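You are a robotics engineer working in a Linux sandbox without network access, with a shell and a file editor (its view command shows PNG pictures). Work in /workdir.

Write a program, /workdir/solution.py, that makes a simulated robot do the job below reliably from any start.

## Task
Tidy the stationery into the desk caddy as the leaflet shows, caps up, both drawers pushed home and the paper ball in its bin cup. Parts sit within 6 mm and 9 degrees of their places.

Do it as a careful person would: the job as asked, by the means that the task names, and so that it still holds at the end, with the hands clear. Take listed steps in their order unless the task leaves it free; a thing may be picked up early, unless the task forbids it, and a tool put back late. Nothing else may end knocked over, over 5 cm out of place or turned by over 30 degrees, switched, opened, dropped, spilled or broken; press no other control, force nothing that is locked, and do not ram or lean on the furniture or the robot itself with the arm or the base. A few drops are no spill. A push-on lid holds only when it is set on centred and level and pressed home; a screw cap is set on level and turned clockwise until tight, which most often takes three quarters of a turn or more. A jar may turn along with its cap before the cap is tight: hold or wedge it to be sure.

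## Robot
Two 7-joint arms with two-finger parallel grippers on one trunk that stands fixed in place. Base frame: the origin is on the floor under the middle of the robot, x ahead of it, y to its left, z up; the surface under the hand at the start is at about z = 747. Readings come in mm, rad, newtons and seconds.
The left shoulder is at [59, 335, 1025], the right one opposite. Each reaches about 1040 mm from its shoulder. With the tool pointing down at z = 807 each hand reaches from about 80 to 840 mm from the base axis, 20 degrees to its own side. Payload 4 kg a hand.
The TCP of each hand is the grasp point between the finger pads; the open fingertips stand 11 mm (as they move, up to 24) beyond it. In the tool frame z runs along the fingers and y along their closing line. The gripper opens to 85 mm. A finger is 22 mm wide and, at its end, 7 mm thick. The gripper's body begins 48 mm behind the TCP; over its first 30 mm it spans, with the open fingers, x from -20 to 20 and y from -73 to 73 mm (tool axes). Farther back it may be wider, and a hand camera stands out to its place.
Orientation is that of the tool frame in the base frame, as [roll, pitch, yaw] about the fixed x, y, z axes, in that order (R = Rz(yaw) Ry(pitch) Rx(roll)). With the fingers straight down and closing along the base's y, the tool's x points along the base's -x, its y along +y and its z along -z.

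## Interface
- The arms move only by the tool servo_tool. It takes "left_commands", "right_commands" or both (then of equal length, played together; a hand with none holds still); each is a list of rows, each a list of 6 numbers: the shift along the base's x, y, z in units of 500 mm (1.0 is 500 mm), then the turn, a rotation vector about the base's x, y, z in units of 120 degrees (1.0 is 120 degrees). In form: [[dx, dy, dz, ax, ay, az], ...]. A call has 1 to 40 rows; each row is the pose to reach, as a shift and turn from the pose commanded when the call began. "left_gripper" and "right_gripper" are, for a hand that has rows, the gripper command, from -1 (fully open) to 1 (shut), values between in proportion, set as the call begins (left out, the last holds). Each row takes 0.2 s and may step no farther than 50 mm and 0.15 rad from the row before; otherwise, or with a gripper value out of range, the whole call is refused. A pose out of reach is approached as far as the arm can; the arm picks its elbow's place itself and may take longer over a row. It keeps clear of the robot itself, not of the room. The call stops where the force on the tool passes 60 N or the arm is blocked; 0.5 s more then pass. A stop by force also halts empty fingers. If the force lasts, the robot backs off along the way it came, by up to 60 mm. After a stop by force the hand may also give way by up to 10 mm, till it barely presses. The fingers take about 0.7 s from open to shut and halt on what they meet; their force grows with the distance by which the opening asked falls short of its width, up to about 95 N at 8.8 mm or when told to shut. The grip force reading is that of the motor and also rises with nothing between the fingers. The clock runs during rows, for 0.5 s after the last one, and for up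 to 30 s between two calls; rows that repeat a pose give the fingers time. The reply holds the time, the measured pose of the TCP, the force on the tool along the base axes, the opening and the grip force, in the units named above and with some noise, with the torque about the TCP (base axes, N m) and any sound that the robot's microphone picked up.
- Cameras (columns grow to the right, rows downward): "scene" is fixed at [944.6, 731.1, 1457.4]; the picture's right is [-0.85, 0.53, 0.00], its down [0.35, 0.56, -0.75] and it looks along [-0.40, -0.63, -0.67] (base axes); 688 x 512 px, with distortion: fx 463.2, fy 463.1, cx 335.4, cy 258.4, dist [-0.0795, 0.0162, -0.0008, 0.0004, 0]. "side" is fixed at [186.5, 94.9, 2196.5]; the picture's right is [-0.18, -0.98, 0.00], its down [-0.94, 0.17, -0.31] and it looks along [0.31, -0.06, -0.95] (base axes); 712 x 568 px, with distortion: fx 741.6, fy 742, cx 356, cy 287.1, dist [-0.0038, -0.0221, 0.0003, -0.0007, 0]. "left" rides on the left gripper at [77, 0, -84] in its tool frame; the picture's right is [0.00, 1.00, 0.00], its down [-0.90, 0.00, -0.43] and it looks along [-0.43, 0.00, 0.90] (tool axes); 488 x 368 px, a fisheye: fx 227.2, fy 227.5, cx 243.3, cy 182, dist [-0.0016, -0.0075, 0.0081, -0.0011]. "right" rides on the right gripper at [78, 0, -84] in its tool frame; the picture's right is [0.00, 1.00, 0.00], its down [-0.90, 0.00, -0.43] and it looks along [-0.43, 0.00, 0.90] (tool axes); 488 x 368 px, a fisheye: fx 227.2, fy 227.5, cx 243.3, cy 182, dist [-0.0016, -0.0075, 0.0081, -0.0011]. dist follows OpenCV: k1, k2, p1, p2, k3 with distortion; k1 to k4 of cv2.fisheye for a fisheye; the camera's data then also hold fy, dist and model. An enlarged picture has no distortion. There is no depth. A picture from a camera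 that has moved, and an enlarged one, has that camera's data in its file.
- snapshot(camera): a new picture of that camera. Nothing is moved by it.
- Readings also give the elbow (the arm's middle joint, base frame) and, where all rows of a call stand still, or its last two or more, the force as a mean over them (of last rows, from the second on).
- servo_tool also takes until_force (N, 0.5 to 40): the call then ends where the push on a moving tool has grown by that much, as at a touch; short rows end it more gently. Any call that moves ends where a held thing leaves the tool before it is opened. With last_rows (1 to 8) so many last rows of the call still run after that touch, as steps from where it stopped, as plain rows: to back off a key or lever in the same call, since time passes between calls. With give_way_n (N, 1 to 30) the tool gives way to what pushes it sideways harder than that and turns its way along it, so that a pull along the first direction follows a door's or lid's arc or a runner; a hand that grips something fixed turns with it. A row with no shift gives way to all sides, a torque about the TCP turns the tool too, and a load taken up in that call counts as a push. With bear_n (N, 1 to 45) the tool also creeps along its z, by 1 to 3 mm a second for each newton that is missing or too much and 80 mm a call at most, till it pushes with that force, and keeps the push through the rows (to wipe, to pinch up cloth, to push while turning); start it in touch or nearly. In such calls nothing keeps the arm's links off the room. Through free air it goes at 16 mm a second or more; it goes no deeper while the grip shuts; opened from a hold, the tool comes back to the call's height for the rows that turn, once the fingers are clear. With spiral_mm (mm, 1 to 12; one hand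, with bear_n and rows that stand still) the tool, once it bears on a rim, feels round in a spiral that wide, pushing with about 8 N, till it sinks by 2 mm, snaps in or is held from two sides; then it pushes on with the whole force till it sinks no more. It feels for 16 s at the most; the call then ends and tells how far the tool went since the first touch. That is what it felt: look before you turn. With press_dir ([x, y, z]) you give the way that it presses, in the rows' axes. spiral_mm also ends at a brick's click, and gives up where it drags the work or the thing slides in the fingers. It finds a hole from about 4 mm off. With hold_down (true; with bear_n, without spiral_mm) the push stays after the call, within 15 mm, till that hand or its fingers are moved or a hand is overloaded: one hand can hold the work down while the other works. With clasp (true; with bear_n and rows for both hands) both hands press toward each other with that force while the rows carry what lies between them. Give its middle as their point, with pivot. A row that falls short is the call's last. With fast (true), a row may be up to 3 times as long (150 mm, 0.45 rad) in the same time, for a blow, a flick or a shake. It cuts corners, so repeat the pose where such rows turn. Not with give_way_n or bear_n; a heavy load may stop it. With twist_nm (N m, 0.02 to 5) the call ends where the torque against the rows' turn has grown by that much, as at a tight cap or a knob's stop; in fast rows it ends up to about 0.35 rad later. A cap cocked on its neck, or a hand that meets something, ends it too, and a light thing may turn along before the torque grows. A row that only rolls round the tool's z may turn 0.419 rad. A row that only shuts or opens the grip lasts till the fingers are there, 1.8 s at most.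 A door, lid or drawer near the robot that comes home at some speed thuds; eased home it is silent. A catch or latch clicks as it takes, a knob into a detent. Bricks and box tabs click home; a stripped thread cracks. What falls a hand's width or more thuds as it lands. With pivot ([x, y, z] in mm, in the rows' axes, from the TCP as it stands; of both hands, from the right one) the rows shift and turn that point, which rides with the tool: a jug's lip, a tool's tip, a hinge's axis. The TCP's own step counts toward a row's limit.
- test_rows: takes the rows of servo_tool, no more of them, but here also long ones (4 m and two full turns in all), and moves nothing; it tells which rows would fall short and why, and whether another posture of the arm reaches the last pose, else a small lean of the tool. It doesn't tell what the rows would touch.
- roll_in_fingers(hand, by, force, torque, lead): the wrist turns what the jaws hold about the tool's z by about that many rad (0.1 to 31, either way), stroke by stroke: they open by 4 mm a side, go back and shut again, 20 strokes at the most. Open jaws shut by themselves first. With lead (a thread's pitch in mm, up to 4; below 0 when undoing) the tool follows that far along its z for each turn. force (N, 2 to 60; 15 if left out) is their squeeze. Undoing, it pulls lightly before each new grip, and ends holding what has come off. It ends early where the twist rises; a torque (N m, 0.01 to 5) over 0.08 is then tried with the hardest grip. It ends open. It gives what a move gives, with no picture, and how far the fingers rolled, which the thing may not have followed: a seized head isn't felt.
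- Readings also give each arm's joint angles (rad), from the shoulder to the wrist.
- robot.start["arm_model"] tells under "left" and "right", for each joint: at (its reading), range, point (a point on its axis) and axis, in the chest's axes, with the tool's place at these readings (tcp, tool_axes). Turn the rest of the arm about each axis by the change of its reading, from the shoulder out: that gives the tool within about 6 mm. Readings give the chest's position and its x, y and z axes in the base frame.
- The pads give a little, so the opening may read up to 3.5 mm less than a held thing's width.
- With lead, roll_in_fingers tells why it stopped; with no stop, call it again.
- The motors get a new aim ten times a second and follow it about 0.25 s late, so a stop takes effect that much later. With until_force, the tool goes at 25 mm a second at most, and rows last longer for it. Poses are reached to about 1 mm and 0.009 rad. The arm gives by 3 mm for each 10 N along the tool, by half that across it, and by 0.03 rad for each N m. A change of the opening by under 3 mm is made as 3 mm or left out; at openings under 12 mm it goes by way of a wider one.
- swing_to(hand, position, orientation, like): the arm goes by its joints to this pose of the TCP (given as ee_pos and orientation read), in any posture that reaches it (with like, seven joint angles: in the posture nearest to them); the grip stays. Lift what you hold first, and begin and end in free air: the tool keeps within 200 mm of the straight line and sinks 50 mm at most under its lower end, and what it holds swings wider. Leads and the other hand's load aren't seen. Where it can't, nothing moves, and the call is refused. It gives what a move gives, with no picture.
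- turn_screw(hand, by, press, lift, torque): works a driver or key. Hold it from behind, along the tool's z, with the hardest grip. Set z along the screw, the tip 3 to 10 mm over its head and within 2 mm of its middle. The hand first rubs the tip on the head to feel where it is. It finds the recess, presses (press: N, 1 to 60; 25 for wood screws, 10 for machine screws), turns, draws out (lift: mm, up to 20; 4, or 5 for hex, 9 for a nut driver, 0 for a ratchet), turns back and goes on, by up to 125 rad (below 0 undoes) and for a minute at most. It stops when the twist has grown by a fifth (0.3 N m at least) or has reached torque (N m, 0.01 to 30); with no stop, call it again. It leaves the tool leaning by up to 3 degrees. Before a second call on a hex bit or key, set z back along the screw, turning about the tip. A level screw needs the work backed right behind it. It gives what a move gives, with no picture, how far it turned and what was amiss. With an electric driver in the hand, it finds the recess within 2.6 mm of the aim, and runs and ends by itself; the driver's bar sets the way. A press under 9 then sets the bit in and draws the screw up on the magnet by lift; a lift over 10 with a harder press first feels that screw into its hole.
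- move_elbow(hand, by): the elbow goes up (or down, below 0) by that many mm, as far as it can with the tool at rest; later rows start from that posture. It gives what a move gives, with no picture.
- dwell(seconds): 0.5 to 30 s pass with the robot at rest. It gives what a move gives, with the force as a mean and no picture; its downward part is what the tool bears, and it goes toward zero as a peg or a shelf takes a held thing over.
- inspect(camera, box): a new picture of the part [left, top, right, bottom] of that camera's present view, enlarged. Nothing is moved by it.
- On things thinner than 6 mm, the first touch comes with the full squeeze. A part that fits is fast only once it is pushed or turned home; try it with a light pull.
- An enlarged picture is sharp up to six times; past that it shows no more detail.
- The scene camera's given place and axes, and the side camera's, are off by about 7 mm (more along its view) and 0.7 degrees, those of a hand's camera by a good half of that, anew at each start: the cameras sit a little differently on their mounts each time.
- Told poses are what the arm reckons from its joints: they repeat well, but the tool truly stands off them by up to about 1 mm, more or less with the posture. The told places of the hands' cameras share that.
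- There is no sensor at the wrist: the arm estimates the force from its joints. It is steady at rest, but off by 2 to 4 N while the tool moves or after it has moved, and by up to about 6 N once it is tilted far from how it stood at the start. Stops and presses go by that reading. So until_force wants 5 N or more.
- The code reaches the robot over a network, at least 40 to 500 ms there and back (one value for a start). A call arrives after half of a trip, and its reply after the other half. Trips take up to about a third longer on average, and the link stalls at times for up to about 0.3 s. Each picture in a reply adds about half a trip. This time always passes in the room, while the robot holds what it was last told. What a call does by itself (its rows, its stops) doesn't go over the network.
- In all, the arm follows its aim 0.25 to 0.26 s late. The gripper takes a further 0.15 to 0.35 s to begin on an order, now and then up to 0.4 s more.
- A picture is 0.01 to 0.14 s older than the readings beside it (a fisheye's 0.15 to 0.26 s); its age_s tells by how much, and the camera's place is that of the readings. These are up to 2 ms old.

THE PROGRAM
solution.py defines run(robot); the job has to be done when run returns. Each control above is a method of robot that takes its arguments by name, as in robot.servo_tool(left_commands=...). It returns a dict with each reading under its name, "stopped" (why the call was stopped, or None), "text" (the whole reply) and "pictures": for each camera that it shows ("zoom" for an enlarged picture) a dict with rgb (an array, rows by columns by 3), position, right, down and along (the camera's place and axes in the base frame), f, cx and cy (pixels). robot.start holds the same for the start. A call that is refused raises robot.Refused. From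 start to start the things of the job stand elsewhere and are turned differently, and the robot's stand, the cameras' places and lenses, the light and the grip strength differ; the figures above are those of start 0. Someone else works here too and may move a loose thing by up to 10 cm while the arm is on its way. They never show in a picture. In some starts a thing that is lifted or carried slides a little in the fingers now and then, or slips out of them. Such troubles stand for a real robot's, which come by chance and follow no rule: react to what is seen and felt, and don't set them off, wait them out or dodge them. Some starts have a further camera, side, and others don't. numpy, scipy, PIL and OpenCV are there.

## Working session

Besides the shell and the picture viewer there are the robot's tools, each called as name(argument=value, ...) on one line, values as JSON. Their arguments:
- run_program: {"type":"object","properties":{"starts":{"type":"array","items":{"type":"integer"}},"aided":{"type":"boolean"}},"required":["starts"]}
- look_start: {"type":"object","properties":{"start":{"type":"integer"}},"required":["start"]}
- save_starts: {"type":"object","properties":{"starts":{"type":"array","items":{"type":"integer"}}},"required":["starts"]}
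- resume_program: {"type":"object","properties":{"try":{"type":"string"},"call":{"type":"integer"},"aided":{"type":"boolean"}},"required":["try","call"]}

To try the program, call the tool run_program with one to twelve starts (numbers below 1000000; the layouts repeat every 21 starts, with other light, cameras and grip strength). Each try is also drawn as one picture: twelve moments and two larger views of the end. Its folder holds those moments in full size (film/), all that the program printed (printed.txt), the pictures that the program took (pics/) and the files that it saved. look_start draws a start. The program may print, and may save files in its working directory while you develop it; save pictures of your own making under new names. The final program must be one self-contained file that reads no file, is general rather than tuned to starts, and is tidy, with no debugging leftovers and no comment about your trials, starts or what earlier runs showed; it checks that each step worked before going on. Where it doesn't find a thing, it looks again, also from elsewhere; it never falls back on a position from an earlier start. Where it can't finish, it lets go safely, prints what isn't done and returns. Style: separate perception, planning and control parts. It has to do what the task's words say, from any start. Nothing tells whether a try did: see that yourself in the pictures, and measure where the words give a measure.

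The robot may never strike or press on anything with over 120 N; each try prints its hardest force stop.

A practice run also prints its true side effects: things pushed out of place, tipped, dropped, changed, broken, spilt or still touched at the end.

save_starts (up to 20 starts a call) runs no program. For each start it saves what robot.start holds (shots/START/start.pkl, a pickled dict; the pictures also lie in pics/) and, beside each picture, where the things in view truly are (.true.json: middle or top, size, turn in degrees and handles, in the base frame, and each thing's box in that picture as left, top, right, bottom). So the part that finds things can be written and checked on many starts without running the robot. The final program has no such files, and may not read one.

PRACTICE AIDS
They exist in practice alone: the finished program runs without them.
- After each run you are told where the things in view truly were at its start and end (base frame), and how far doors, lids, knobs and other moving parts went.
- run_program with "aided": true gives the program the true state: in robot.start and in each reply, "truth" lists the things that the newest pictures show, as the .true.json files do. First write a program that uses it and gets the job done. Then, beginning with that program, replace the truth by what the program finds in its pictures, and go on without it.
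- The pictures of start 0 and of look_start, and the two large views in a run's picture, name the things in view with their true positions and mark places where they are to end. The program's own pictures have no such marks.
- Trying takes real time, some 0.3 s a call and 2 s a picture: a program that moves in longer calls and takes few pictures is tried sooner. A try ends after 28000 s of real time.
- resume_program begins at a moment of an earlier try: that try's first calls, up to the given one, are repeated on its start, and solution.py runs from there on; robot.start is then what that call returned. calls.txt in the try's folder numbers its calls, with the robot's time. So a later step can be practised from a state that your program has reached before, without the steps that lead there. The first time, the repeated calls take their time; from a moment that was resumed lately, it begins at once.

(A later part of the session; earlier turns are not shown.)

```bash
cd /workdir && cat src/22_kit.py
```

```text
CADDY_TOP, TRAY, FLOOR, FRONT = 51.4, 43.9, 6.0, -69.3
CUP, PEG = (132.4, 19.3), (-27.8, -21.0)
POCKETS = {"punch": ((-86.25, 28.05), (-26.9, 66.3)), "memo block": ((-23.87, 28.05), (52.72, 66.3)),
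           "stapler": ((-86.25, -7.45), (-61.44, 25.0))}
HOLES = {"correction fluid": ((-73.85, -43.0), 12.23), "paste stick": ((71.0, 47.1), 13.38),
         "orange marker": ((73.9, 0.0), 9.0), "green marker": ((73.9, -44.0), 9.0)}
BAYS = {"grey drawer": -29.73, "black drawer": 29.73}


def walls(low, high, thickness):
    """The corners, in plan, of four walls just inside a rectangle."""
    (x0, y0), (x1, y1) = low, high
    return ((low, (x0 + thickness, y1)), ((x1 - thickness, y0), high),
            (low, (x1, y0 + thickness)), ((x0, y1 - thickness), high))


def caddy_shape():
    """x runs toward the bin cup; the drawers open toward -y."""
    shape, half = Shape(), np.array([89.3, -FRONT])
    shape.solid(np.r_[-half, 0], np.r_[half, TRAY])
    for low, high in ((-half, (-58, half[1])), ((58, FRONT), half), ((-58, 25), (58, half[1])), ((-58, FRONT), (58, -66))):
        shape.solid(np.r_[low, TRAY], np.r_[high, CADDY_TOP])
    for out, along in ((EX, EY), (-EX, EY), (EY, EX), (-EY, EX)):
        side, run = out * np.r_[half, 0], along * np.r_[half - 4, 0]
        shape.line(side - run, side + run, -EZ, out)
        top = side - 1.2 * out + (CADDY_TOP - 1.2) * EZ
        shape.line(top - run, top + run, EZ, out, 1.2)
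    for a, b in itertools.product((-1, 1), repeat=2):
        corner = (half - 4) * (a, b)
        shape.line(np.r_[corner, 4], np.r_[corner, 49], a * EX, b * EY, 4.0)
    for low, high in [*POCKETS.values(), ((-58, -66), (58, 25))]:
        shape.rim(np.r_[low, CADDY_TOP], np.r_[high, CADDY_TOP], EZ)
    shape.rim((-58, -66, TRAY), (58, 25, TRAY), EZ, 1)
    shape.field((-55, -62, TRAY), (55, 20, TRAY), EZ, "dark")
    for x in (-74, 74):
        shape.field((x - 10, -62, CADDY_TOP), (x + 10, 62, CADDY_TOP), EZ, "dark")
    for centre, radius in HOLES.values():
        shape.ring(np.r_[centre, CADDY_TOP], radius, 1, -1)
    for x in BAYS.values():
        shape.rim((x - 28.23, FRONT, 5.3), (x + 28.23, FRONT, 40.75), -EY)
    shape.ring(np.r_[PEG, 56.25], 8.53, 1, 0)
    shape.ring(np.r_[PEG, 53.4], 11.43, 1, 1)
    shape.post(PEG, 10.0, TRAY, 56.25)
    shape.rim((12.5, -48.8, 48.5), (47.0, 6.8, 48.5), EZ)
    for low, high in walls((10.5, -50.8), (49.0, 8.8), 2.0):
        shape.solid(np.r_[low, TRAY], np.r_[high, 48.5])
    shape.ring(np.r_[CUP, 94.3], 41.4, 1, 1, 2.0)
    shape.ring(np.r_[CUP, 1.0], 40.0, -1, 1)
    for spin in turn(EZ, np.radians(np.arange(0, 360, 30))):
        shape.solids += Solids(frame(spin, np.r_[CUP, 48] + 40.3 * spin[:, 0]), (1.7, 11.3, 48.2), [False])
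    return shape


def drawer_shape(colour):
    """The knob points to -y."""
    shape = Shape()
    shape.box((-27.1, -37, 0), (27.1, 53.7, 34), fillet=0.3)
    shape.solids = Solids()
    for low, high in (((-27.1, -37, 0), (27.1, 53.7, 2)), ((-27.1, -37, 0), (27.1, -34.9, 34)),
                      ((-27.1, 51.4, 0), (27.1, 53.7, 34)), ((-27.1, -37, 0), (-24.9, 53.7, 34)),
                      ((24.9, -37, 0), (27.1, 53.7, 34))):
        shape.solid(low, high)
    shape.centre = np.array([0, 8.35, 17])
    shape.rim((-24.9, -35.1, 34), (24.9, 51.3, 34), EZ)
    shape.box((-4.65, -53.5, 8.2), (4.65, -36, 28.6), colour, 1.1)
    for x, z, face in ((27.1, 0, EX), (-27.1, 0, -EX)):
        shape.field((x, -35, 3), (x, 52, 31), face, colour)
    for y, face in ((-37, -EY), (53.7, EY)):
        shape.field((-25, y, 3), (25, y, 31), face, colour)
    for z, face in ((0, -EZ), (2, EZ)):
        shape.field((-24, -34, z), (24, 50, z), face, colour)
    return shape


def punch_shape():
    """The sole is at z = 0, the lever's rod toward +y."""
    shape = Shape()
    shape.box((-49.4, -27.8, 0), (49.4, 27.8, 5), "blue", 1.5)
    shape.solid((-47, -22, 4), (47, 24, 9))
    shape.box((-50, -22.2, 9), (-45.9, 25.9, 30), None, 1.3)
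    shape.box((45.9, -22.2, 9), (50, 25.9, 30), None, 1.3)
    shape.box((-49.3, -27.1, 28.5), (49.3, 21.2, 35), None, 2.0)
    shape.edges = shape.edges[(np.abs(shape.edges[:, 0]) > 31) | (shape.edges[:, 1] < 15) | (shape.edges[:, 2] < 20)]
    shape.field((-47, -25, 35), (47, -6, 35), EZ, "blue")
    shape.line((-31.3, -4.4, 34.6), (31.3, -4.4, 34.6), EZ, EY)
    for side in (-1, 1):
        shape.field((side * 50, -20, 11), (side * 50, 23, 28), side * EX, "blue")
        shape.line((side * 31.3, -4.4, 34.6), (side * 31.3, 19, 34.6), EZ, -side * EX)
        shape.line((-side * 30, 19, 28), (side * 30, 19, 28), 0 * EX, 0 * EX, 1.7)
    shape.solids.halves[-1, 1], shape.solids.poses[-1, 1, 3] = 11.35, -15.75
    shape.solid((-49.3, -4.4, 28.5), (-31.3, 21.2, 35))
    shape.solid((31.3, -4.4, 28.5), (49.3, 21.2, 35))
    shape.solid((-32, 18.3, 27.3), (32, 19.7, 28.7))
    shape.bulk = block(*shape.solids.bounds())
    return shape


def stapler_shape():
    """The sole is at z = 0, the hinge toward +x."""
    shape = Shape()
    shape.box((-46.7, -10.35, 0), (46.7, 10.35, 5.8), "red", 1.8)
    shape.box((-46.8, -10.35, 18.3), (46.8, 10.35, 28.4), "red", 3.0)
    shape.box((23.3, -10.3, 4.5), (46.9, 10.3, 21), None, 1.1)
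    shape.box((-43, -7.4, 13), (24, 7.4, 21), None, 0.3)
    for side in (-1, 1):
        for x in (26, 39):
            shape.field((x, side * 10.3, 7), (x + 5, side * 10.3, 17), side * EY, "red hinge")
        shape.field((-42, side * 7.4, 13.5), (20, side * 7.4, 16), side * EY, "steel")
    shape.bulk = block(*shape.solids.bounds())
    return shape


def block_shape(half_x, half_y, height, colour):
    shape = Shape()
    shape.box((-half_x, -half_y, 0), (half_x, half_y, height), colour, 0.2)
    return shape


def tape_shape():
    shape = Shape()
    shape.cylinder(23.95, 0, 15.3, "beige", 0.3)
    for face, z in ((-1, 0), (1, 15.3)):
        shape.ring((0, 0, z), 12.16, face, -1)
        shape.disc((0, 0, z), 19, face, "beige")
    return shape


def paste_shape():
    shape = Shape()
    shape.cylinder(12.35, 0, 94, None, 1.3)
    shape.sleeve((0, 0), 12.35, 0, 14, "pink")
    shape.sleeve((0, 0), 12.35, 62, 94, "pink")
    shape.disc((0, 0, 94), 7, 1, "pink")
    shape.disc((0, 0, 0), 7, -1, "pink")
    return shape


def fluid_shape():
    shape = Shape(2.0)
    shape.cylinder(11.5, 0, 41, None, 1.5)
    shape.cylinder(6.9, 46, 71.2, "pale", 0.7)
    shape.post((0, 0), 8, 41, 46)
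    shape.sleeve((0, 0), 11.5, 37, 41, "pale")
    shape.disc((0, 0, 71.2), 4, 1, "pale")
    return shape


def marker_shape(colour):
    """The cap is the upper part."""
    shape = Shape()
    shape.cylinder(7.95, 0, 82, None, 1.5, ends=(-1,))
    shape.cylinder(8.4, 83, 126.7, None, 2.5, ends=(1,))
    shape.sleeve((0, 0), 7.95, 2, 36, colour)
    shape.sleeve((0, 0), 8.4, 88, 124, colour)
    shape.sleeve((0, 0), 7.95, 81.8, 83.1, "band")
    for z in (80.5, 84.4):
        shape.ring((0, 0, z), 7.95, 0, 1)
    return shape


def ball_shape():
    shape = Shape(slack=2.2)
    shape.sphere(np.array([0, 0, 16.0]), 16.5, "paper")
    return shape


ROUND = 24
ANY_SIDE = (EZ, -EZ, EX, -EX, EY, -EY)
ON_END = np.array([-EZ, -EX, EY]).T


@dataclass(eq=False)
class Kind:
    """What is known of a part, and where the leaflet puts it."""
    name: str
    shape: Shape
    seat: np.ndarray = None      # its pose in the caddy
    depth: float = 0.0           # how far it goes into the caddy
    pinches: tuple = ()          # closing axes, each with the box of the part that the pads may bear on
    ups: tuple = (EZ,)           # its axes that can point up while it rests, the usual one first
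    steady: int = 1              # so many of those are fit to set it down on
    turns: int = 1               # so many turns about its z look alike
    squeezes: tuple = (2, 5, 9)  # how far under its width the jaws are told to go, in turn,
    firm: float = 7.0            # until they hold it with this force (N)
    way: np.ndarray = field(default_factory=lambda: EZ)    # out of its seat
    outs: tuple = (0,)           # how far short of its seat it may be let go
    leeway: float = 4.0          # how far from its seat it may lie in the end
    crumpled: bool = False       # its outline is too vague to measure it between the fingers

    @property
    def slides(self):
        return self.way[2] == 0

    @property
    def twins(self):
        return frame(turn(EZ, np.arange(self.turns) * 2 * np.pi / self.turns))


def leaflet_steps():
    """The parts in the order of the leaflet's steps."""
    whole = ((-200,) * 3, (200,) * 3)
    flat = ((EX, whole), (EY, whole), (EZ, whole))
    across = flat[:1]

    def in_pocket(name, shape, rotation=np.eye(3)):
        low, high = shape.solids.placed(frame(rotation)).bounds()
        seat = frame(rotation, np.r_[np.mean(POCKETS[name], 0) - (low + high)[:2] / 2, FLOOR - low[2]])
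        return name, shape, seat, CADDY_TOP - FLOOR

    def in_hole(name, shape):
        return name, shape, frame(None, np.r_[HOLES[name][0], FLOOR]), CADDY_TOP - FLOOR

    def drawer(name, colour):
        front = ((-30, -60, 0), (30, -34, 40))
        return Kind(name, drawer_shape(colour), frame(None, (BAYS[name], -28.7, 5.9)), 94.3,
                    ((EX, whole), (EY, front)), ANY_SIDE, 4, way=-EY, outs=(6, 40), leeway=1.6)

    def marker(colour):
        return Kind(*in_hole(colour + " marker", marker_shape(colour)), across, (EY, EZ), 1, ROUND)

    return [
        [drawer("grey drawer", "grey"), drawer("black drawer", "dark")],
        [Kind("staple box", block_shape(16.3, 26.8, 19.1, "teal"), frame(None, (29.75, -21.0, TRAY)), 4.6,
              flat, ANY_SIDE, 6, 2, squeezes=(2, 3.2), firm=3.5),
         Kind("tape", tape_shape(), frame(None, np.r_[PEG, TRAY]), 12.4, across, (EZ, EY), 1, ROUND)],
        [Kind(*in_pocket("punch", punch_shape(), ON_END), flat[1:], ANY_SIDE, 4, squeezes=(3, 6, 9)),
         Kind(*in_pocket("memo block", block_shape(36.3, 17.2, 72.8, "yellow")), flat, ANY_SIDE, 6, 2),
         Kind(*in_hole("paste stick", paste_shape()), across, (EZ, EY), 2, ROUND)],
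        [Kind(*in_hole("correction fluid", fluid_shape()), across, (EZ, EY), 2, ROUND),
         Kind(*in_pocket("stapler", stapler_shape(), ON_END), flat[1:], (EZ, EY, -EY, -EX, -EZ), 4)],
        [Kind("paper ball", ball_shape(), frame(None, np.r_[CUP, 4.0]), 92.3,
              ((EX, ((-20, -4, 12), (20, 4, 20))),), (EZ,), 1, ROUND, (6, 9, 12), 5.0,
              outs=(40, 55, 70), leeway=30.0, crumpled=True),
         marker("orange"), marker("green")]]


class Unknown:
    """A pose and a size that fits to the pictures may change."""

    def __init__(self, pose=None, scale=1.0):
        self.pose = np.eye(4) if pose is None else np.array(pose)
        self.scale = scale


class Thing(Unknown):
    """The caddy or one of the parts, as the robot believes it to be."""

    def __init__(self, kind, pose=None, scale=1.0):
        super().__init__(pose, scale)
        self.kind, self.shape = kind, kind.shape
        self.known = pose is not None
        self.oriented = False    # it is settled which way round it lies
        self.strayed = False     # it has left its pose, and is likely somewhere near
        self.stowed = None       # its pose in the caddy's frame, once it is in its place

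    @property
    def seated(self):
        return self.stowed is not None

    def lose(self):
        self.known, self.oriented, self.strayed, self.stowed = False, False, True, None

    def solids(self, grow=0.0):
        return self.shape.solids.placed(self.pose, self.scale, grow)

    def screen(self, grow):
        return self.shape.screen.placed(self.pose, self.scale, grow)

    @property
    def middle(self):
        return apply(self.pose, [self.shape.centre * self.scale])[0]

    @property
    def radius(self):
        low, high = self.shape.solids.bounds()
        return np.linalg.norm(high - low) / 2 * self.scale

    def resting(self, up, yaws):
        """Its poses with that axis up and its middle over the origin of a level top, at each of the yaws."""
        tipped = frame(aligning(up, EZ))
        bottom = self.shape.solids.placed(tipped, self.scale).bounds()[0][2]
        middle = apply(tipped, [self.shape.centre * self.scale])[0]
        return frame(turn(EZ, yaws)) @ shifted(tipped, -np.r_[middle[:2], bottom])

    def skin(self, pose):
        return carried(pose, as_balls(self.shape.skin * self.scale, 1.0))

    def outside(self, margin=0.0):
        """Points on the box round it that a camera should see."""
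        low, high = np.array(self.shape.solids.bounds()) * self.scale + [[-margin], [margin]]
        points = apply(self.pose, grid(*np.linspace(low, high, 3).T))
        points[:, 2] = np.maximum(points[:, 2], self.solids().bounds()[0][2] + 3)
        return points

    @property
    def lengthwise(self):
        """That of its axes along which it reaches farthest over the desk."""
        reaches = np.linalg.norm(self.pose[:2, :3], axis=0) * np.ptp(self.shape.solids.bounds(), axis=0)
        return self.pose[:3, reaches.argmax()]

    @property
    def askew(self):
        """Whether it leans instead of resting on one of its sides."""
        up = np.abs(self.pose[2, :3])
        return up.max() < 0.998 and (self.kind.turns != ROUND or up[2] > 0.06)

    def nearby(self):
        """Its pose, and those that are easily taken for it: shifted lengthwise, or after a half turn on the spot."""
        axes = self.pose[:3, :3].T if self.strayed or self.askew else [EZ]
        turned = [frame(turn(axis, np.pi), self.middle) @ shifted(self.pose, -self.middle) for axis in axes]
        turned = [pose for pose in turned if likeness_gap(self, pose, self.pose)[1] > 90 and not self.kind.crumpled]
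        shifts = (0, -6, 6, -13, 13) if turned else (0,)
        return [shifted(pose, shift * self.lengthwise) for pose in (self.pose, *turned) for shift in shifts]


class Desk:
    """All that the robot believes about the desk."""

    def __init__(self):
        self.level = 750.0
        self.caddy = Thing(Kind("caddy", caddy_shape()))
        self.steps = [[Thing(kind) for kind in step] for step in leaflet_steps()]
        self.parts = [part for step in self.steps for part in step]
        self.leaflet = Solids()
        self.unseen = block((640, -1500, 0), (2000, 1500, self.level + 300)) + block(
            (200, -1500, 0), (2000, 1500, self.level + 120))
        self.ground = np.zeros((0, 2))     # points that are known to lie over the desk's top

    def solids(self, *without, grow=0.0):
        things = [thing for thing in [self.caddy, *self.parts] if thing.known and thing not in without]
        return sum((thing.solids(grow) for thing in things), self.leaflet)

    def obstacles(self, *without):
        """What the hands keep clear of: the things, the places where strayed ones may be, and the unseen room."""
        solids = self.solids(*without) + self.unseen
        for thing in [self.caddy, *self.parts]:
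            if thing.strayed and not thing.known:
                middle, reach = thing.middle[:2], 100 + thing.radius
                solids += block(np.r_[middle - reach, 0], np.r_[middle + reach, self.level + 100], True)
        return solids

    def bears(self, thing, pose):
        """Whether the desk or another thing would bear a thing at a pose, without its being sunk into them."""
        skin = thing.skin(pose)
        things = [other for other in [self.caddy, *self.parts] if other.known and other is not thing]
        solids = sum((other.solids() for other in things if not (other.seated and thing is self.caddy)), Solids())
        gaps = np.minimum(solids.clearance(skin), skin[:, 2] - self.level)
        return gaps.min() < 7 and np.mean(gaps < -4) < 0.15

    def loose(self):
        return [part for part in self.parts if part.known and not part.seated]

    def seat(self, part, out=0.0):
        """Where the part belongs, or so far out of there."""
        kind, scale = part.kind, self.caddy.scale
        return self.caddy.pose @ frame(kind.seat[:3, :3], kind.seat[:3, 3] * scale + out * kind.way)

    def way(self, part):
        return self.caddy.pose[:3, :3] @ part.kind.way

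    def offset(self, part):
        """How far a part is short of its seat and beside the way there (mm), and turned from it (degrees)."""
        seat, way = self.seat(part), self.way(part)
        shift = part.middle - apply(seat, [part.shape.centre * part.scale])[0]
        return shift @ way, np.linalg.norm(np.cross(shift, way)), likeness_gap(part, part.pose, seat)[1]

    def at_home(self, part):
        out, beside, angle = self.offset(part)
        return -4 < out < part.kind.leeway and beside < max(part.kind.leeway, 4) and angle < 7 and part.known

    def in_bay(self, part):
        out, beside, angle = self.offset(part)
        return part.kind.slides and -4 < out < 60 and beside < 4 and angle < 7

    def settle(self, part):
        """Counts a part as put away, or no longer, by where it lies; gives whether it is."""
        part.stowed = inverse(self.caddy.pose) @ part.pose if self.at_home(part) else None
        return part.seated

    def follow_caddy(self):
        for part in self.parts:
            if part.seated:
                part.pose = self.caddy.pose @ part.stowed

    def mouth(self, part):
        """Points on the caddy round the opening that a part goes into."""
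        middle = apply(self.seat(part), [part.shape.centre * part.scale])[0]
        x, y, _ = apply(inverse(self.caddy.pose), [middle])[0] / self.caddy.scale
        if part.kind.slides:
            points = grid(x + np.array([-45, 0, 45]), [FRONT - 1], (3, 25, CADDY_TOP + 1))
        else:
            points = grid(x + np.array([-45, 0, 45]), y + np.array([-45, 0, 45]), [CADDY_TOP + 1])
        return apply(self.caddy.pose, points * self.caddy.scale)

    def footprint(self, pose):
        """The room that the caddy takes at a pose, with what the drawers need before it until they are in."""
        ahead = 20 if all(part.seated for part in self.parts if part.kind.slides) else 135
        solids = block((-90, FRONT, -10), (90, -FRONT, 100)) + block((-62, FRONT - ahead, -10), (62, FRONT, 100))
        solids += block(np.r_[np.subtract(CUP, 42), -10], np.r_[np.add(CUP, 42), 100], True)
        return solids.placed(pose, self.caddy.scale)

    def fence(self, things, headroom=0.0):
        """Keeps the arms to the part of the desk round the leaflet and those things, and so far above it.

        A wall stands past the desk's left end, and low screens at its far side and its right end.
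        """
        middles, board = np.array([thing.middle for thing in things]), self.leaflet.poses[0]
        rightward, top = board[:3, 0], self.level + 420
        places = (middles - board[:3, 3]) @ rightward
        ends = (block((-2000, -2000, 0), (min(places.min() - 130, -430), 2000, 3000))
                + block((max(places.max() + 200, 850), -2000, 0), (2000, 2000, top)))
        far = max(middles[:, 0].max() + 130, self.caddy.middle[0] + 290, 930)
        self.ground = middles[:, :2]
        self.unseen = (block((far, -1500, 0), (2000, 1500, top)) + block((-500, -1500, 0), (170, 1500, top - 200))
                       + ends.placed(frame(aligning(EX, rightward), board[:3, 3] * (1, 1, 0))))
        if headroom:
            self.unseen += block((0, -1500, 0), (2000, 1500, self.level + headroom))
```

```bash
cd /workdir && cat src/80_job.py && cat src/20_shape.py
```

```text
def backed(tool, distance=BACK_OFF):
    return shifted(tool, -distance * tool[:3, 2])


class Tidier:
    """Puts the parts away one by one, checking each step and trying again after a setback."""

    TRIES = 8
    ROUNDS = 3
    PATIENCE = 3600.0  #DEV
    #FINAL PATIENCE = 5400.0    # s, after which no further try is begun

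    def __init__(self, robot):
        self.hands, self.desk = Hands(robot), Desk()
        self.mover = Mover(self.hands, self.desk)
        self.scout = Scout(self.hands, self.mover, self.desk)
        self.planner = Planner(self.hands.arms, self.desk)

    def tidy(self):
        if not dev_resume(self) and not self.persist(self.scout.explore):  #DEV
        #FINAL if not self.persist(self.scout.explore):
            return
        for _ in range(self.ROUNDS):
            for part in self.desk.parts:
                if not part.seated:
                    if dev_skip(part): continue  #DEV
                    dev_checkpoint(self, part)  #DEV
                    self.persist(self.put_away, part)
            self.let_go()
            self.persist(self.scout.review)
            if not [name for name in self.undone() if name in CONFIG.get('only', [name])]: return  #DEV
            if not self.undone():
                return

    def undone(self):
        return [part.kind.name for part in self.desk.parts if not part.seated]

    def persist(self, step, *arguments):
        """Tries a step until it works, and gives whether it did; before each try, finds again what has strayed."""
        for _ in range(self.TRIES):
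            if self.hands.reading["time_s"] > self.PATIENCE:
                raise Setback("too many setbacks")
            try:
                self.scout.recall()
                step(*arguments)
                return True
            except Setback as setback:
                dev_note('SETBACK', arguments[0] if arguments else None, str(setback))  #DEV
                print(f"Setback: {setback}")
        return False

    def put_away(self, part):
        desk, scout, mover = self.desk, self.scout, self.mover
        if mover.hold and not (mover.hold.part is part and self.planner.plan(part, self.planner.seats(part), mover.hold)[0]):
            self.let_go()
        scout.recall()
        scout.locate(desk.caddy if mover.hold else part)
        scout.audit(part)
        if mover.hold or not (desk.at_home(part) or desk.in_bay(part)):
            if not mover.hold:
                self.clear_way(part)
            self.bring(part, lambda: self.planner.seats(part))
            if not part.kind.slides:
                part.pose = shifted(part.pose, -desk.offset(part)[0] * desk.way(part))
                scout.locate(part)
        if desk.in_bay(part):
            self.push_home(part)
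        dev_note('DONE' if desk.at_home(part) else 'NOT HOME', part, np.round(desk.offset(part), 1))  #DEV
        if not desk.settle(part):
            raise Setback(f"the {part.kind.name} isn't home")

    def clear_way(self, part):
        """Moves aside the loose parts that keep a part from its seat, and the caddy if that isn't enough."""
        blockers = self.planner.blockers(part)
        if blockers is None:
            self.move_caddy()
            self.scout.locate(part)
            blockers = self.planner.blockers(part) or []
        self.set_aside(blockers, self.desk.footprint(self.desk.caddy.pose) + part.solids())

    def set_aside(self, parts, room):
        for part in parts:
            dev_note('blocker', part)  #DEV
            self.scout.locate(part)
            self.bring(part, lambda: self.planner.rests(part, room))

    def move_caddy(self):
        """Drags the caddy by its cup to where the hands can work on it."""
        hands, mover, caddy = self.hands, self.mover, self.desk.caddy
        self.scout.locate(caddy)
        path = self.planner.haul()
        dev_note('HAUL', caddy, step_between(path[0], path[-1]) * [1, 1, 1, 57, 57, 57])  #DEV
        if sum(gap(path[0], path[-1])) < 1:
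            raise Setback("the caddy stands well, but a part can't be got into it")
        self.set_aside(*self.planner.swept(path))
        side, grip = self.planner.handle(path)
        with self.fingers_round(caddy, side, path @ grip, CUP_WALL):
            hands.grip(side, 0)
            for tool in path[1:] @ grip:
                stuck = mover.line(side, shifted(tool, EZ), 6, 3 * TOUCH)
                caddy.pose = shifted(hands.pose(side), -EZ) @ inverse(grip)
                self.desk.follow_caddy()
                if stuck:
                    break
        self.open_and_back(side, CUP_WALL)
        self.scout.locate(caddy)
        dev_note('HAULED', caddy, step_between(path[-1], caddy.pose) * [1, 1, 1, 57, 57, 57])  #DEV

    def bring(self, part, goals):
        """Takes a part to one of the stops that `goals` lists, by way of the desk if need be."""
        for _ in range(10):
            reaches, cost = self.planner.plan(part, goals(), self.mover.hold)
            dev_plan(part, reaches, cost)  #DEV
            if not reaches:
                raise Setback(f"no way to move the {part.kind.name}")
            if not self.mover.hold:
                self.take(part, reaches[0])
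            elif self.put(reaches[0]) and len(reaches) == 1:
                return
        raise Setback(f"the {part.kind.name} won't come to its place")

    @contextmanager
    def fingers_round(self, thing, side, tools, width):
        """Brings open fingers round a thing at the first of some tool poses; a setback there takes them away again."""
        grip = inverse(thing.pose) @ tools[0]
        self.mover.rise(side)
        self.hands.grip(side, width + 2 * GAP)
        self.mover.go(side, [backed(tools[0]), *tools])
        pose = self.scout.glance(thing, side)
        if pose is None:
            raise Setback(f"the {thing.kind.name} isn't where it was")
        thing.pose = pose
        try:
            if self.mover.line(side, pose @ grip, 4, TOUCH, 1.5):
                raise Setback(f"the fingers met something at the {thing.kind.name}")
            yield
        except Setback:
            self.open_and_back(side, width)
            raise

    def open_and_back(self, side, width):
        self.mover.hold = None
        self.hands.grip(side, width + 2 * GAP)
        self.mover.line(side, backed(self.hands.pose(side)), 8)

    def take(self, part, reach):
        hands, side, rise = self.hands, reach.side, reach.stop.lane[-1]
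        with self.fingers_round(part, side, [reach.tool, shifted(reach.tool, rise)], reach.width):
            self.close(side, reach.width, part.kind)
        self.mover.hold = Hold(side, part, inverse(hands.pose(side)) @ part.pose, reach.width)
        self.mover.line(side, shifted(hands.pose(side), rise), 10)
        self.scout.measure_held()

    def close(self, side, width, kind):
        """Closes the fingers on a part of that width, no harder than it takes to hold it."""
        for last, short in zip((-2 * GAP, *kind.squeezes), kind.squeezes):
            if short - last < self.hands.LEAST_CHANGE:
                self.hands.grip(side, width + self.hands.LEAST_CHANGE)
            self.hands.grip(side, width - short)
            if self.hands.pinch(side) > kind.firm:
                break
        if self.hands.pinch(side) < 2 * HOLDING or self.hands.width(side) > width + 4:
            raise Setback(f"the fingers didn't close on the {kind.name} as they should")

    def put(self, reach):
        """Carries the held part to a stop and lets go; gives False if it has slid so that the plan no longer fits."""
        mover, hold, stop = self.mover, self.mover.hold, reach.stop
        goal = reach.tool @ hold.inside
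        in_caddy = inverse(self.desk.caddy.pose) @ goal
        mover.go(hold.side, [*(shifted(reach.tool, offset) for offset in stop.lane[::-1]), backed(reach.tool)])
        if slid(self.scout.measure_held(True, stop.out is not None)):
            return False
        if stop.out is None:
            mover.line(hold.side, shifted(goal, 4 * EZ) @ inverse(hold.inside), 4, TOUCH)
            mover.line(hold.side, shifted(goal, -0.5 * EZ) @ inverse(hold.inside), 1, TOUCH)
        else:
            inserted = False
            try:
                inserted = not slid(gap(goal, self.desk.caddy.pose @ in_caddy)) and self.insert(in_caddy, stop)
            finally:
                if mover.hold and not inserted:
                    self.draw_out()
            if not inserted:
                return False
        self.open_and_back(hold.side, hold.width)
        return True

    def insert(self, goal, stop):
        """Leads the held part to a pose in the caddy's frame under the eyes of both cameras; gives whether it got there."""
        mover, desk, hold = self.mover, self.desk, self.mover.hold
        part = hold.part
        depth = part.kind.depth * part.scale - stop.out

        def advance(short, pace, force=TOUCH):
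            target = shifted(desk.caddy.pose @ goal, short * desk.way(part))
            return mover.line(hold.side, target @ inverse(hold.inside), pace, force)

        def watch():
            """How far the part is short of its goal and beside its way, and whether it has slid."""
            slide = self.scout.measure_held(True, True)
            miss = part.pose[:3, 3] - (desk.caddy.pose @ goal)[:3, 3]
            dev_note('miss', None, round(miss @ desk.way(part) - depth, 1), step_between(desk.caddy.pose @ goal, part.pose) * [1, 1, 1, 57, 57, 57])  #DEV
            return miss @ desk.way(part), np.linalg.norm(np.cross(miss, desk.way(part))), slid(slide)

        if part.kind.slides:
            advance(depth + 14, 5)
            watch()
        for _ in range(5):
            advance(depth + 3, 4)
            _, beside, has_slid = watch()
            if has_slid:
                return False
            if beside > 0.4 * max(part.kind.leeway, 4):
                continue
            advance(max(depth - 7, 0), 1.5)
            short = watch()[0]
            dev_note('entered' if short < depth - 3 else 'JAM', None, round(short - depth, 1))  #DEV
            if short < depth - 3:
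                if short > 5:
                    advance(4, 4)
                advance(-0.5, 1)
                return depth < 15 or watch()[0] < max(part.kind.leeway, 4, depth - 35)
            advance(depth + 5, 5, None)
        return False

    def draw_out(self):
        """Takes the held part straight back from its seat until it is clear of the caddy."""
        side, part = self.mover.hold.side, self.mover.hold.part
        length = part.kind.depth * part.scale + 14 - self.desk.offset(part)[0]
        if length > 2:
            self.mover.line(side, shifted(self.hands.pose(side), length * self.desk.way(part)), 6)

    def let_go(self):
        """Sets down what is held: at a free place if there is a way to one, else straight below the hand."""
        mover = self.mover
        with suppress(Setback):
            if mover.hold:
                part = mover.hold.part
                self.bring(part, lambda: self.planner.rests(part))
        with suppress(Setback):
            if mover.hold:
                drop = mover.hold.part.solids().bounds()[0][2] - self.desk.level + 1
                mover.line(mover.hold.side, shifted(self.hands.pose(mover.hold.side), -drop * EZ), 4, TOUCH)
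        if mover.hold:
            mover.hold.part.lose()
            self.open_and_back(mover.hold.side, mover.hold.width)

    def withdraw(self):
        """Leaves the hands empty and clear of everything."""
        with suppress(Setback):
            self.let_go()
        for side in SIDES:
            with suppress(Setback):
                self.mover.park(side, self.desk.caddy.pose)

    def push_home(self, drawer):
        """Pushes a drawer in by its knob with the shut fingers, till it is seen to be at its stop."""
        mover, desk = self.mover, self.desk
        for past in (2.0, 3.0, 4.5):
            stroke, way = desk.offset(drawer)[0] + 12, desk.way(drawer)
            cost, side, tool = self.planner.push(drawer, stroke)
            if not np.isfinite(cost):
                raise Setback(f"no room to push the {drawer.kind.name}")
            mover.rise(side)
            self.hands.grip(side, 0)
            mover.go(side, [shifted(tool, stroke * way), tool])
            if not mover.line(side, shifted(tool, 3 * way), 4, TOUCH):
                mover.line(side, shifted(tool, -past * way), 0.8, 1.5 * TOUCH)
            out = (self.hands.pose(side) - tool)[:3, 3] @ way
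            drawer.pose = desk.seat(drawer, max(out, 0))
            mover.line(side, shifted(tool, (out + 14) * way), 8)
            mover.rise(side)
            self.scout.measure_drawer(drawer)
            if drawer.seated or not desk.in_bay(drawer):
                return


def slid(slide):
    return slide[0] > 3.5 or slide[1] > 5


def run(robot):
    tidier = Tidier(robot)
    try:
        tidier.tidy()
    except Setback as setback:
        print(f"Giving up: {setback}")
    finally:
        tidier.withdraw()
        undone = tidier.undone()
        print("Not done: " + ", ".join(undone) if undone else "All parts are in the caddy.")
# ======================================================================================
# The caddy and its parts (mm, at nominal size; the whole kit shares one measured scale)
# ======================================================================================

class Shape:
    """A thing as solids, with points along its edges and coloured patches on its faces.

    An edge point holds its place, the edge's direction, the normals of the two faces that meet
    there and the radius that rounds it. The outline of a round thing has no face normals.
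    """

    def __init__(self, spacing=3.0, slack=0.45):
        self.spacing, self.slack = spacing, slack
        self.solids = Solids()
        self.edges = np.zeros((0, 13))
        self.patches = np.zeros((0, 6))
        self.colours = np.zeros(0, str)

    @cached_property
    def centre(self):
        return np.mean(self.solids.bounds(), 0)

    @cached_property
    def colour(self):
        """The colour of most of it."""
        names, counts = np.unique(self.colours, return_counts=True)
        return names[counts.argmax()]

    @cached_property
    def bulk(self):
        """The solids that the fingers meet."""
        return self.solids

    @cached_property
    def screen(self):
        """The solids that may hide its own edges."""
        return self.solids

    @cached_property
    def skin(self):
        """Points spread over the bulk, to tell what the thing would touch."""
        low, high = self.bulk.bounds()
        points = grid(*(np.linspace(a, b, 2 * int((b - a) / 22) + 3) for a, b in zip(low, high)))
        return points[np.abs(self.bulk.clearance(as_balls(points)) + 1) < 3]

    def _edge(self, points, along, first, second, radius):
        columns = np.broadcast_arrays(points, along, first, second)
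        self.edges = np.r_[self.edges, np.c_[np.hstack(columns), np.full(len(points), radius)]]

    def _spread(self, length, spacing=None):
        count = max(2, int(round(length / (spacing or self.spacing))))
        return (np.arange(count)[:, None] + 0.5) / count

    def _patch(self, points, normals, colour):
        if colour:
            self.patches = np.r_[self.patches, np.hstack(np.broadcast_arrays(points, normals))]
            self.colours = np.r_[self.colours, [colour] * len(points)]

    def line(self, start, end, first, second, radius=0.0):
        way = np.subtract(end, start)
        self._edge(start + self._spread(np.linalg.norm(way)) * way, unit(way), first, second, radius)

    def ring(self, centre, radius, face, side, fillet=0.0):
        """A circle round the z axis between a flat face (+1 up, -1 down, 0 none) and a wall (+1 outer, -1 inner)."""
        angle = 2 * np.pi * self._spread(max(2 * np.pi * radius, 20 * self.spacing))
        out = np.cos(angle) * EX + np.sin(angle) * EY
        self._edge(np.array(centre) + radius * out, np.cross(EZ, out),
                   face * EZ if face else side * out, side * out if side else face * EZ, fillet)

    def rim(self, low, high, face, side=-1):
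        """A rectangle on the face with that normal, round an opening (side -1) or a raised field (side +1)."""
        low, high = np.array(low, float), np.array(high, float)
        u, v = np.flatnonzero(face == 0)
        for along, across in ((u, v), (v, u)):
            for sign, level in ((-1, low), (1, high)):
                start, end = low.copy(), high.copy()
                start[across] = end[across] = level[across]
                self.line(start, end, face, side * sign * np.eye(3)[across])

    def field(self, low, high, face, colour):
        """Coloured patches over a rectangle."""
        size = np.subtract(high, low)
        steps = [self._spread(length, 2.5 * self.spacing)[:, 0] if length else [0] for length in size]
        self._patch(low + grid(*steps) * size, face, colour)

    def sleeve(self, centre, radius, bottom, top, colour):
        """Coloured patches round a cylinder."""
        angle = 2 * np.pi * self._spread(2 * np.pi * radius, 2 * self.spacing)
        out = np.cos(angle) * EX + np.sin(angle) * EY
        for z in bottom + self._spread(top - bottom, 2.5 * self.spacing)[:, 0] * (top - bottom):
            self._patch(np.r_[centre, z] + radius * out, out, colour)

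    def solid(self, low, high, round_=False):
        self.solids += block(low, high, round_)

    def post(self, centre, radius, bottom, top):
        self.solid(np.r_[np.subtract(centre, radius), bottom], np.r_[np.add(centre, radius), top], True)

    def disc(self, centre, radius, face, colour):
        """Coloured patches on a circle that faces up (+1) or down (-1)."""
        angle = 2 * np.pi * self._spread(10, 1)
        self._patch(centre + radius * (np.cos(angle) * EX + np.sin(angle) * EY), face * EZ, colour)

    def sphere(self, centre, radius, colour):
        self.post(centre[:2], radius, centre[2] - radius, centre[2] + radius)
        self.screen = Solids()
        height = 2 * self._spread(60, 1) - 1
        angle = 2.4 * np.arange(60)[:, None]
        out = np.sqrt(1 - height ** 2) * (np.cos(angle) * EX + np.sin(angle) * EY) + height * EZ
        self._edge(centre + 0 * out, out, 0 * EX, 0 * EX, radius)
        self._patch(centre + radius * out, out, colour)

    def box(self, low, high, colour=None, fillet=0.0):
        self.solid(low, high)
        inner = np.array([np.add(low, fillet), np.subtract(high, fillet)], float)
        for along in range(3):
            u, v = (along + 1) % 3, (along + 2) % 3
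            for a, b in itertools.product((0, 1), repeat=2):
                ends = inner.copy()
                ends[:, u], ends[:, v] = inner[a, u], inner[b, v]
                self.line(*ends, (2 * a - 1) * np.eye(3)[u], (2 * b - 1) * np.eye(3)[v], fillet)
            for a, level in enumerate((low, high)):
                face = inner.copy()
                face[:, along] = level[along]
                self.field(*face, (2 * a - 1) * np.eye(3)[along], colour)

    def cylinder(self, radius, bottom, top, colour=None, fillet=0.0, centre=(0, 0), ends=(-1, 1)):
        self.post(centre, radius, bottom, top)
        axis = np.r_[centre, bottom + fillet], np.r_[centre, top - fillet]
        self.line(*axis, 0 * EX, 0 * EX, radius)
        self.line(*axis[::-1], 0 * EX, 0 * EX, radius)
        for face in ends:
            self.ring(axis[face > 0], radius - fillet, face, 1, fillet)
        self.sleeve(centre, radius, bottom, top, colour)
```

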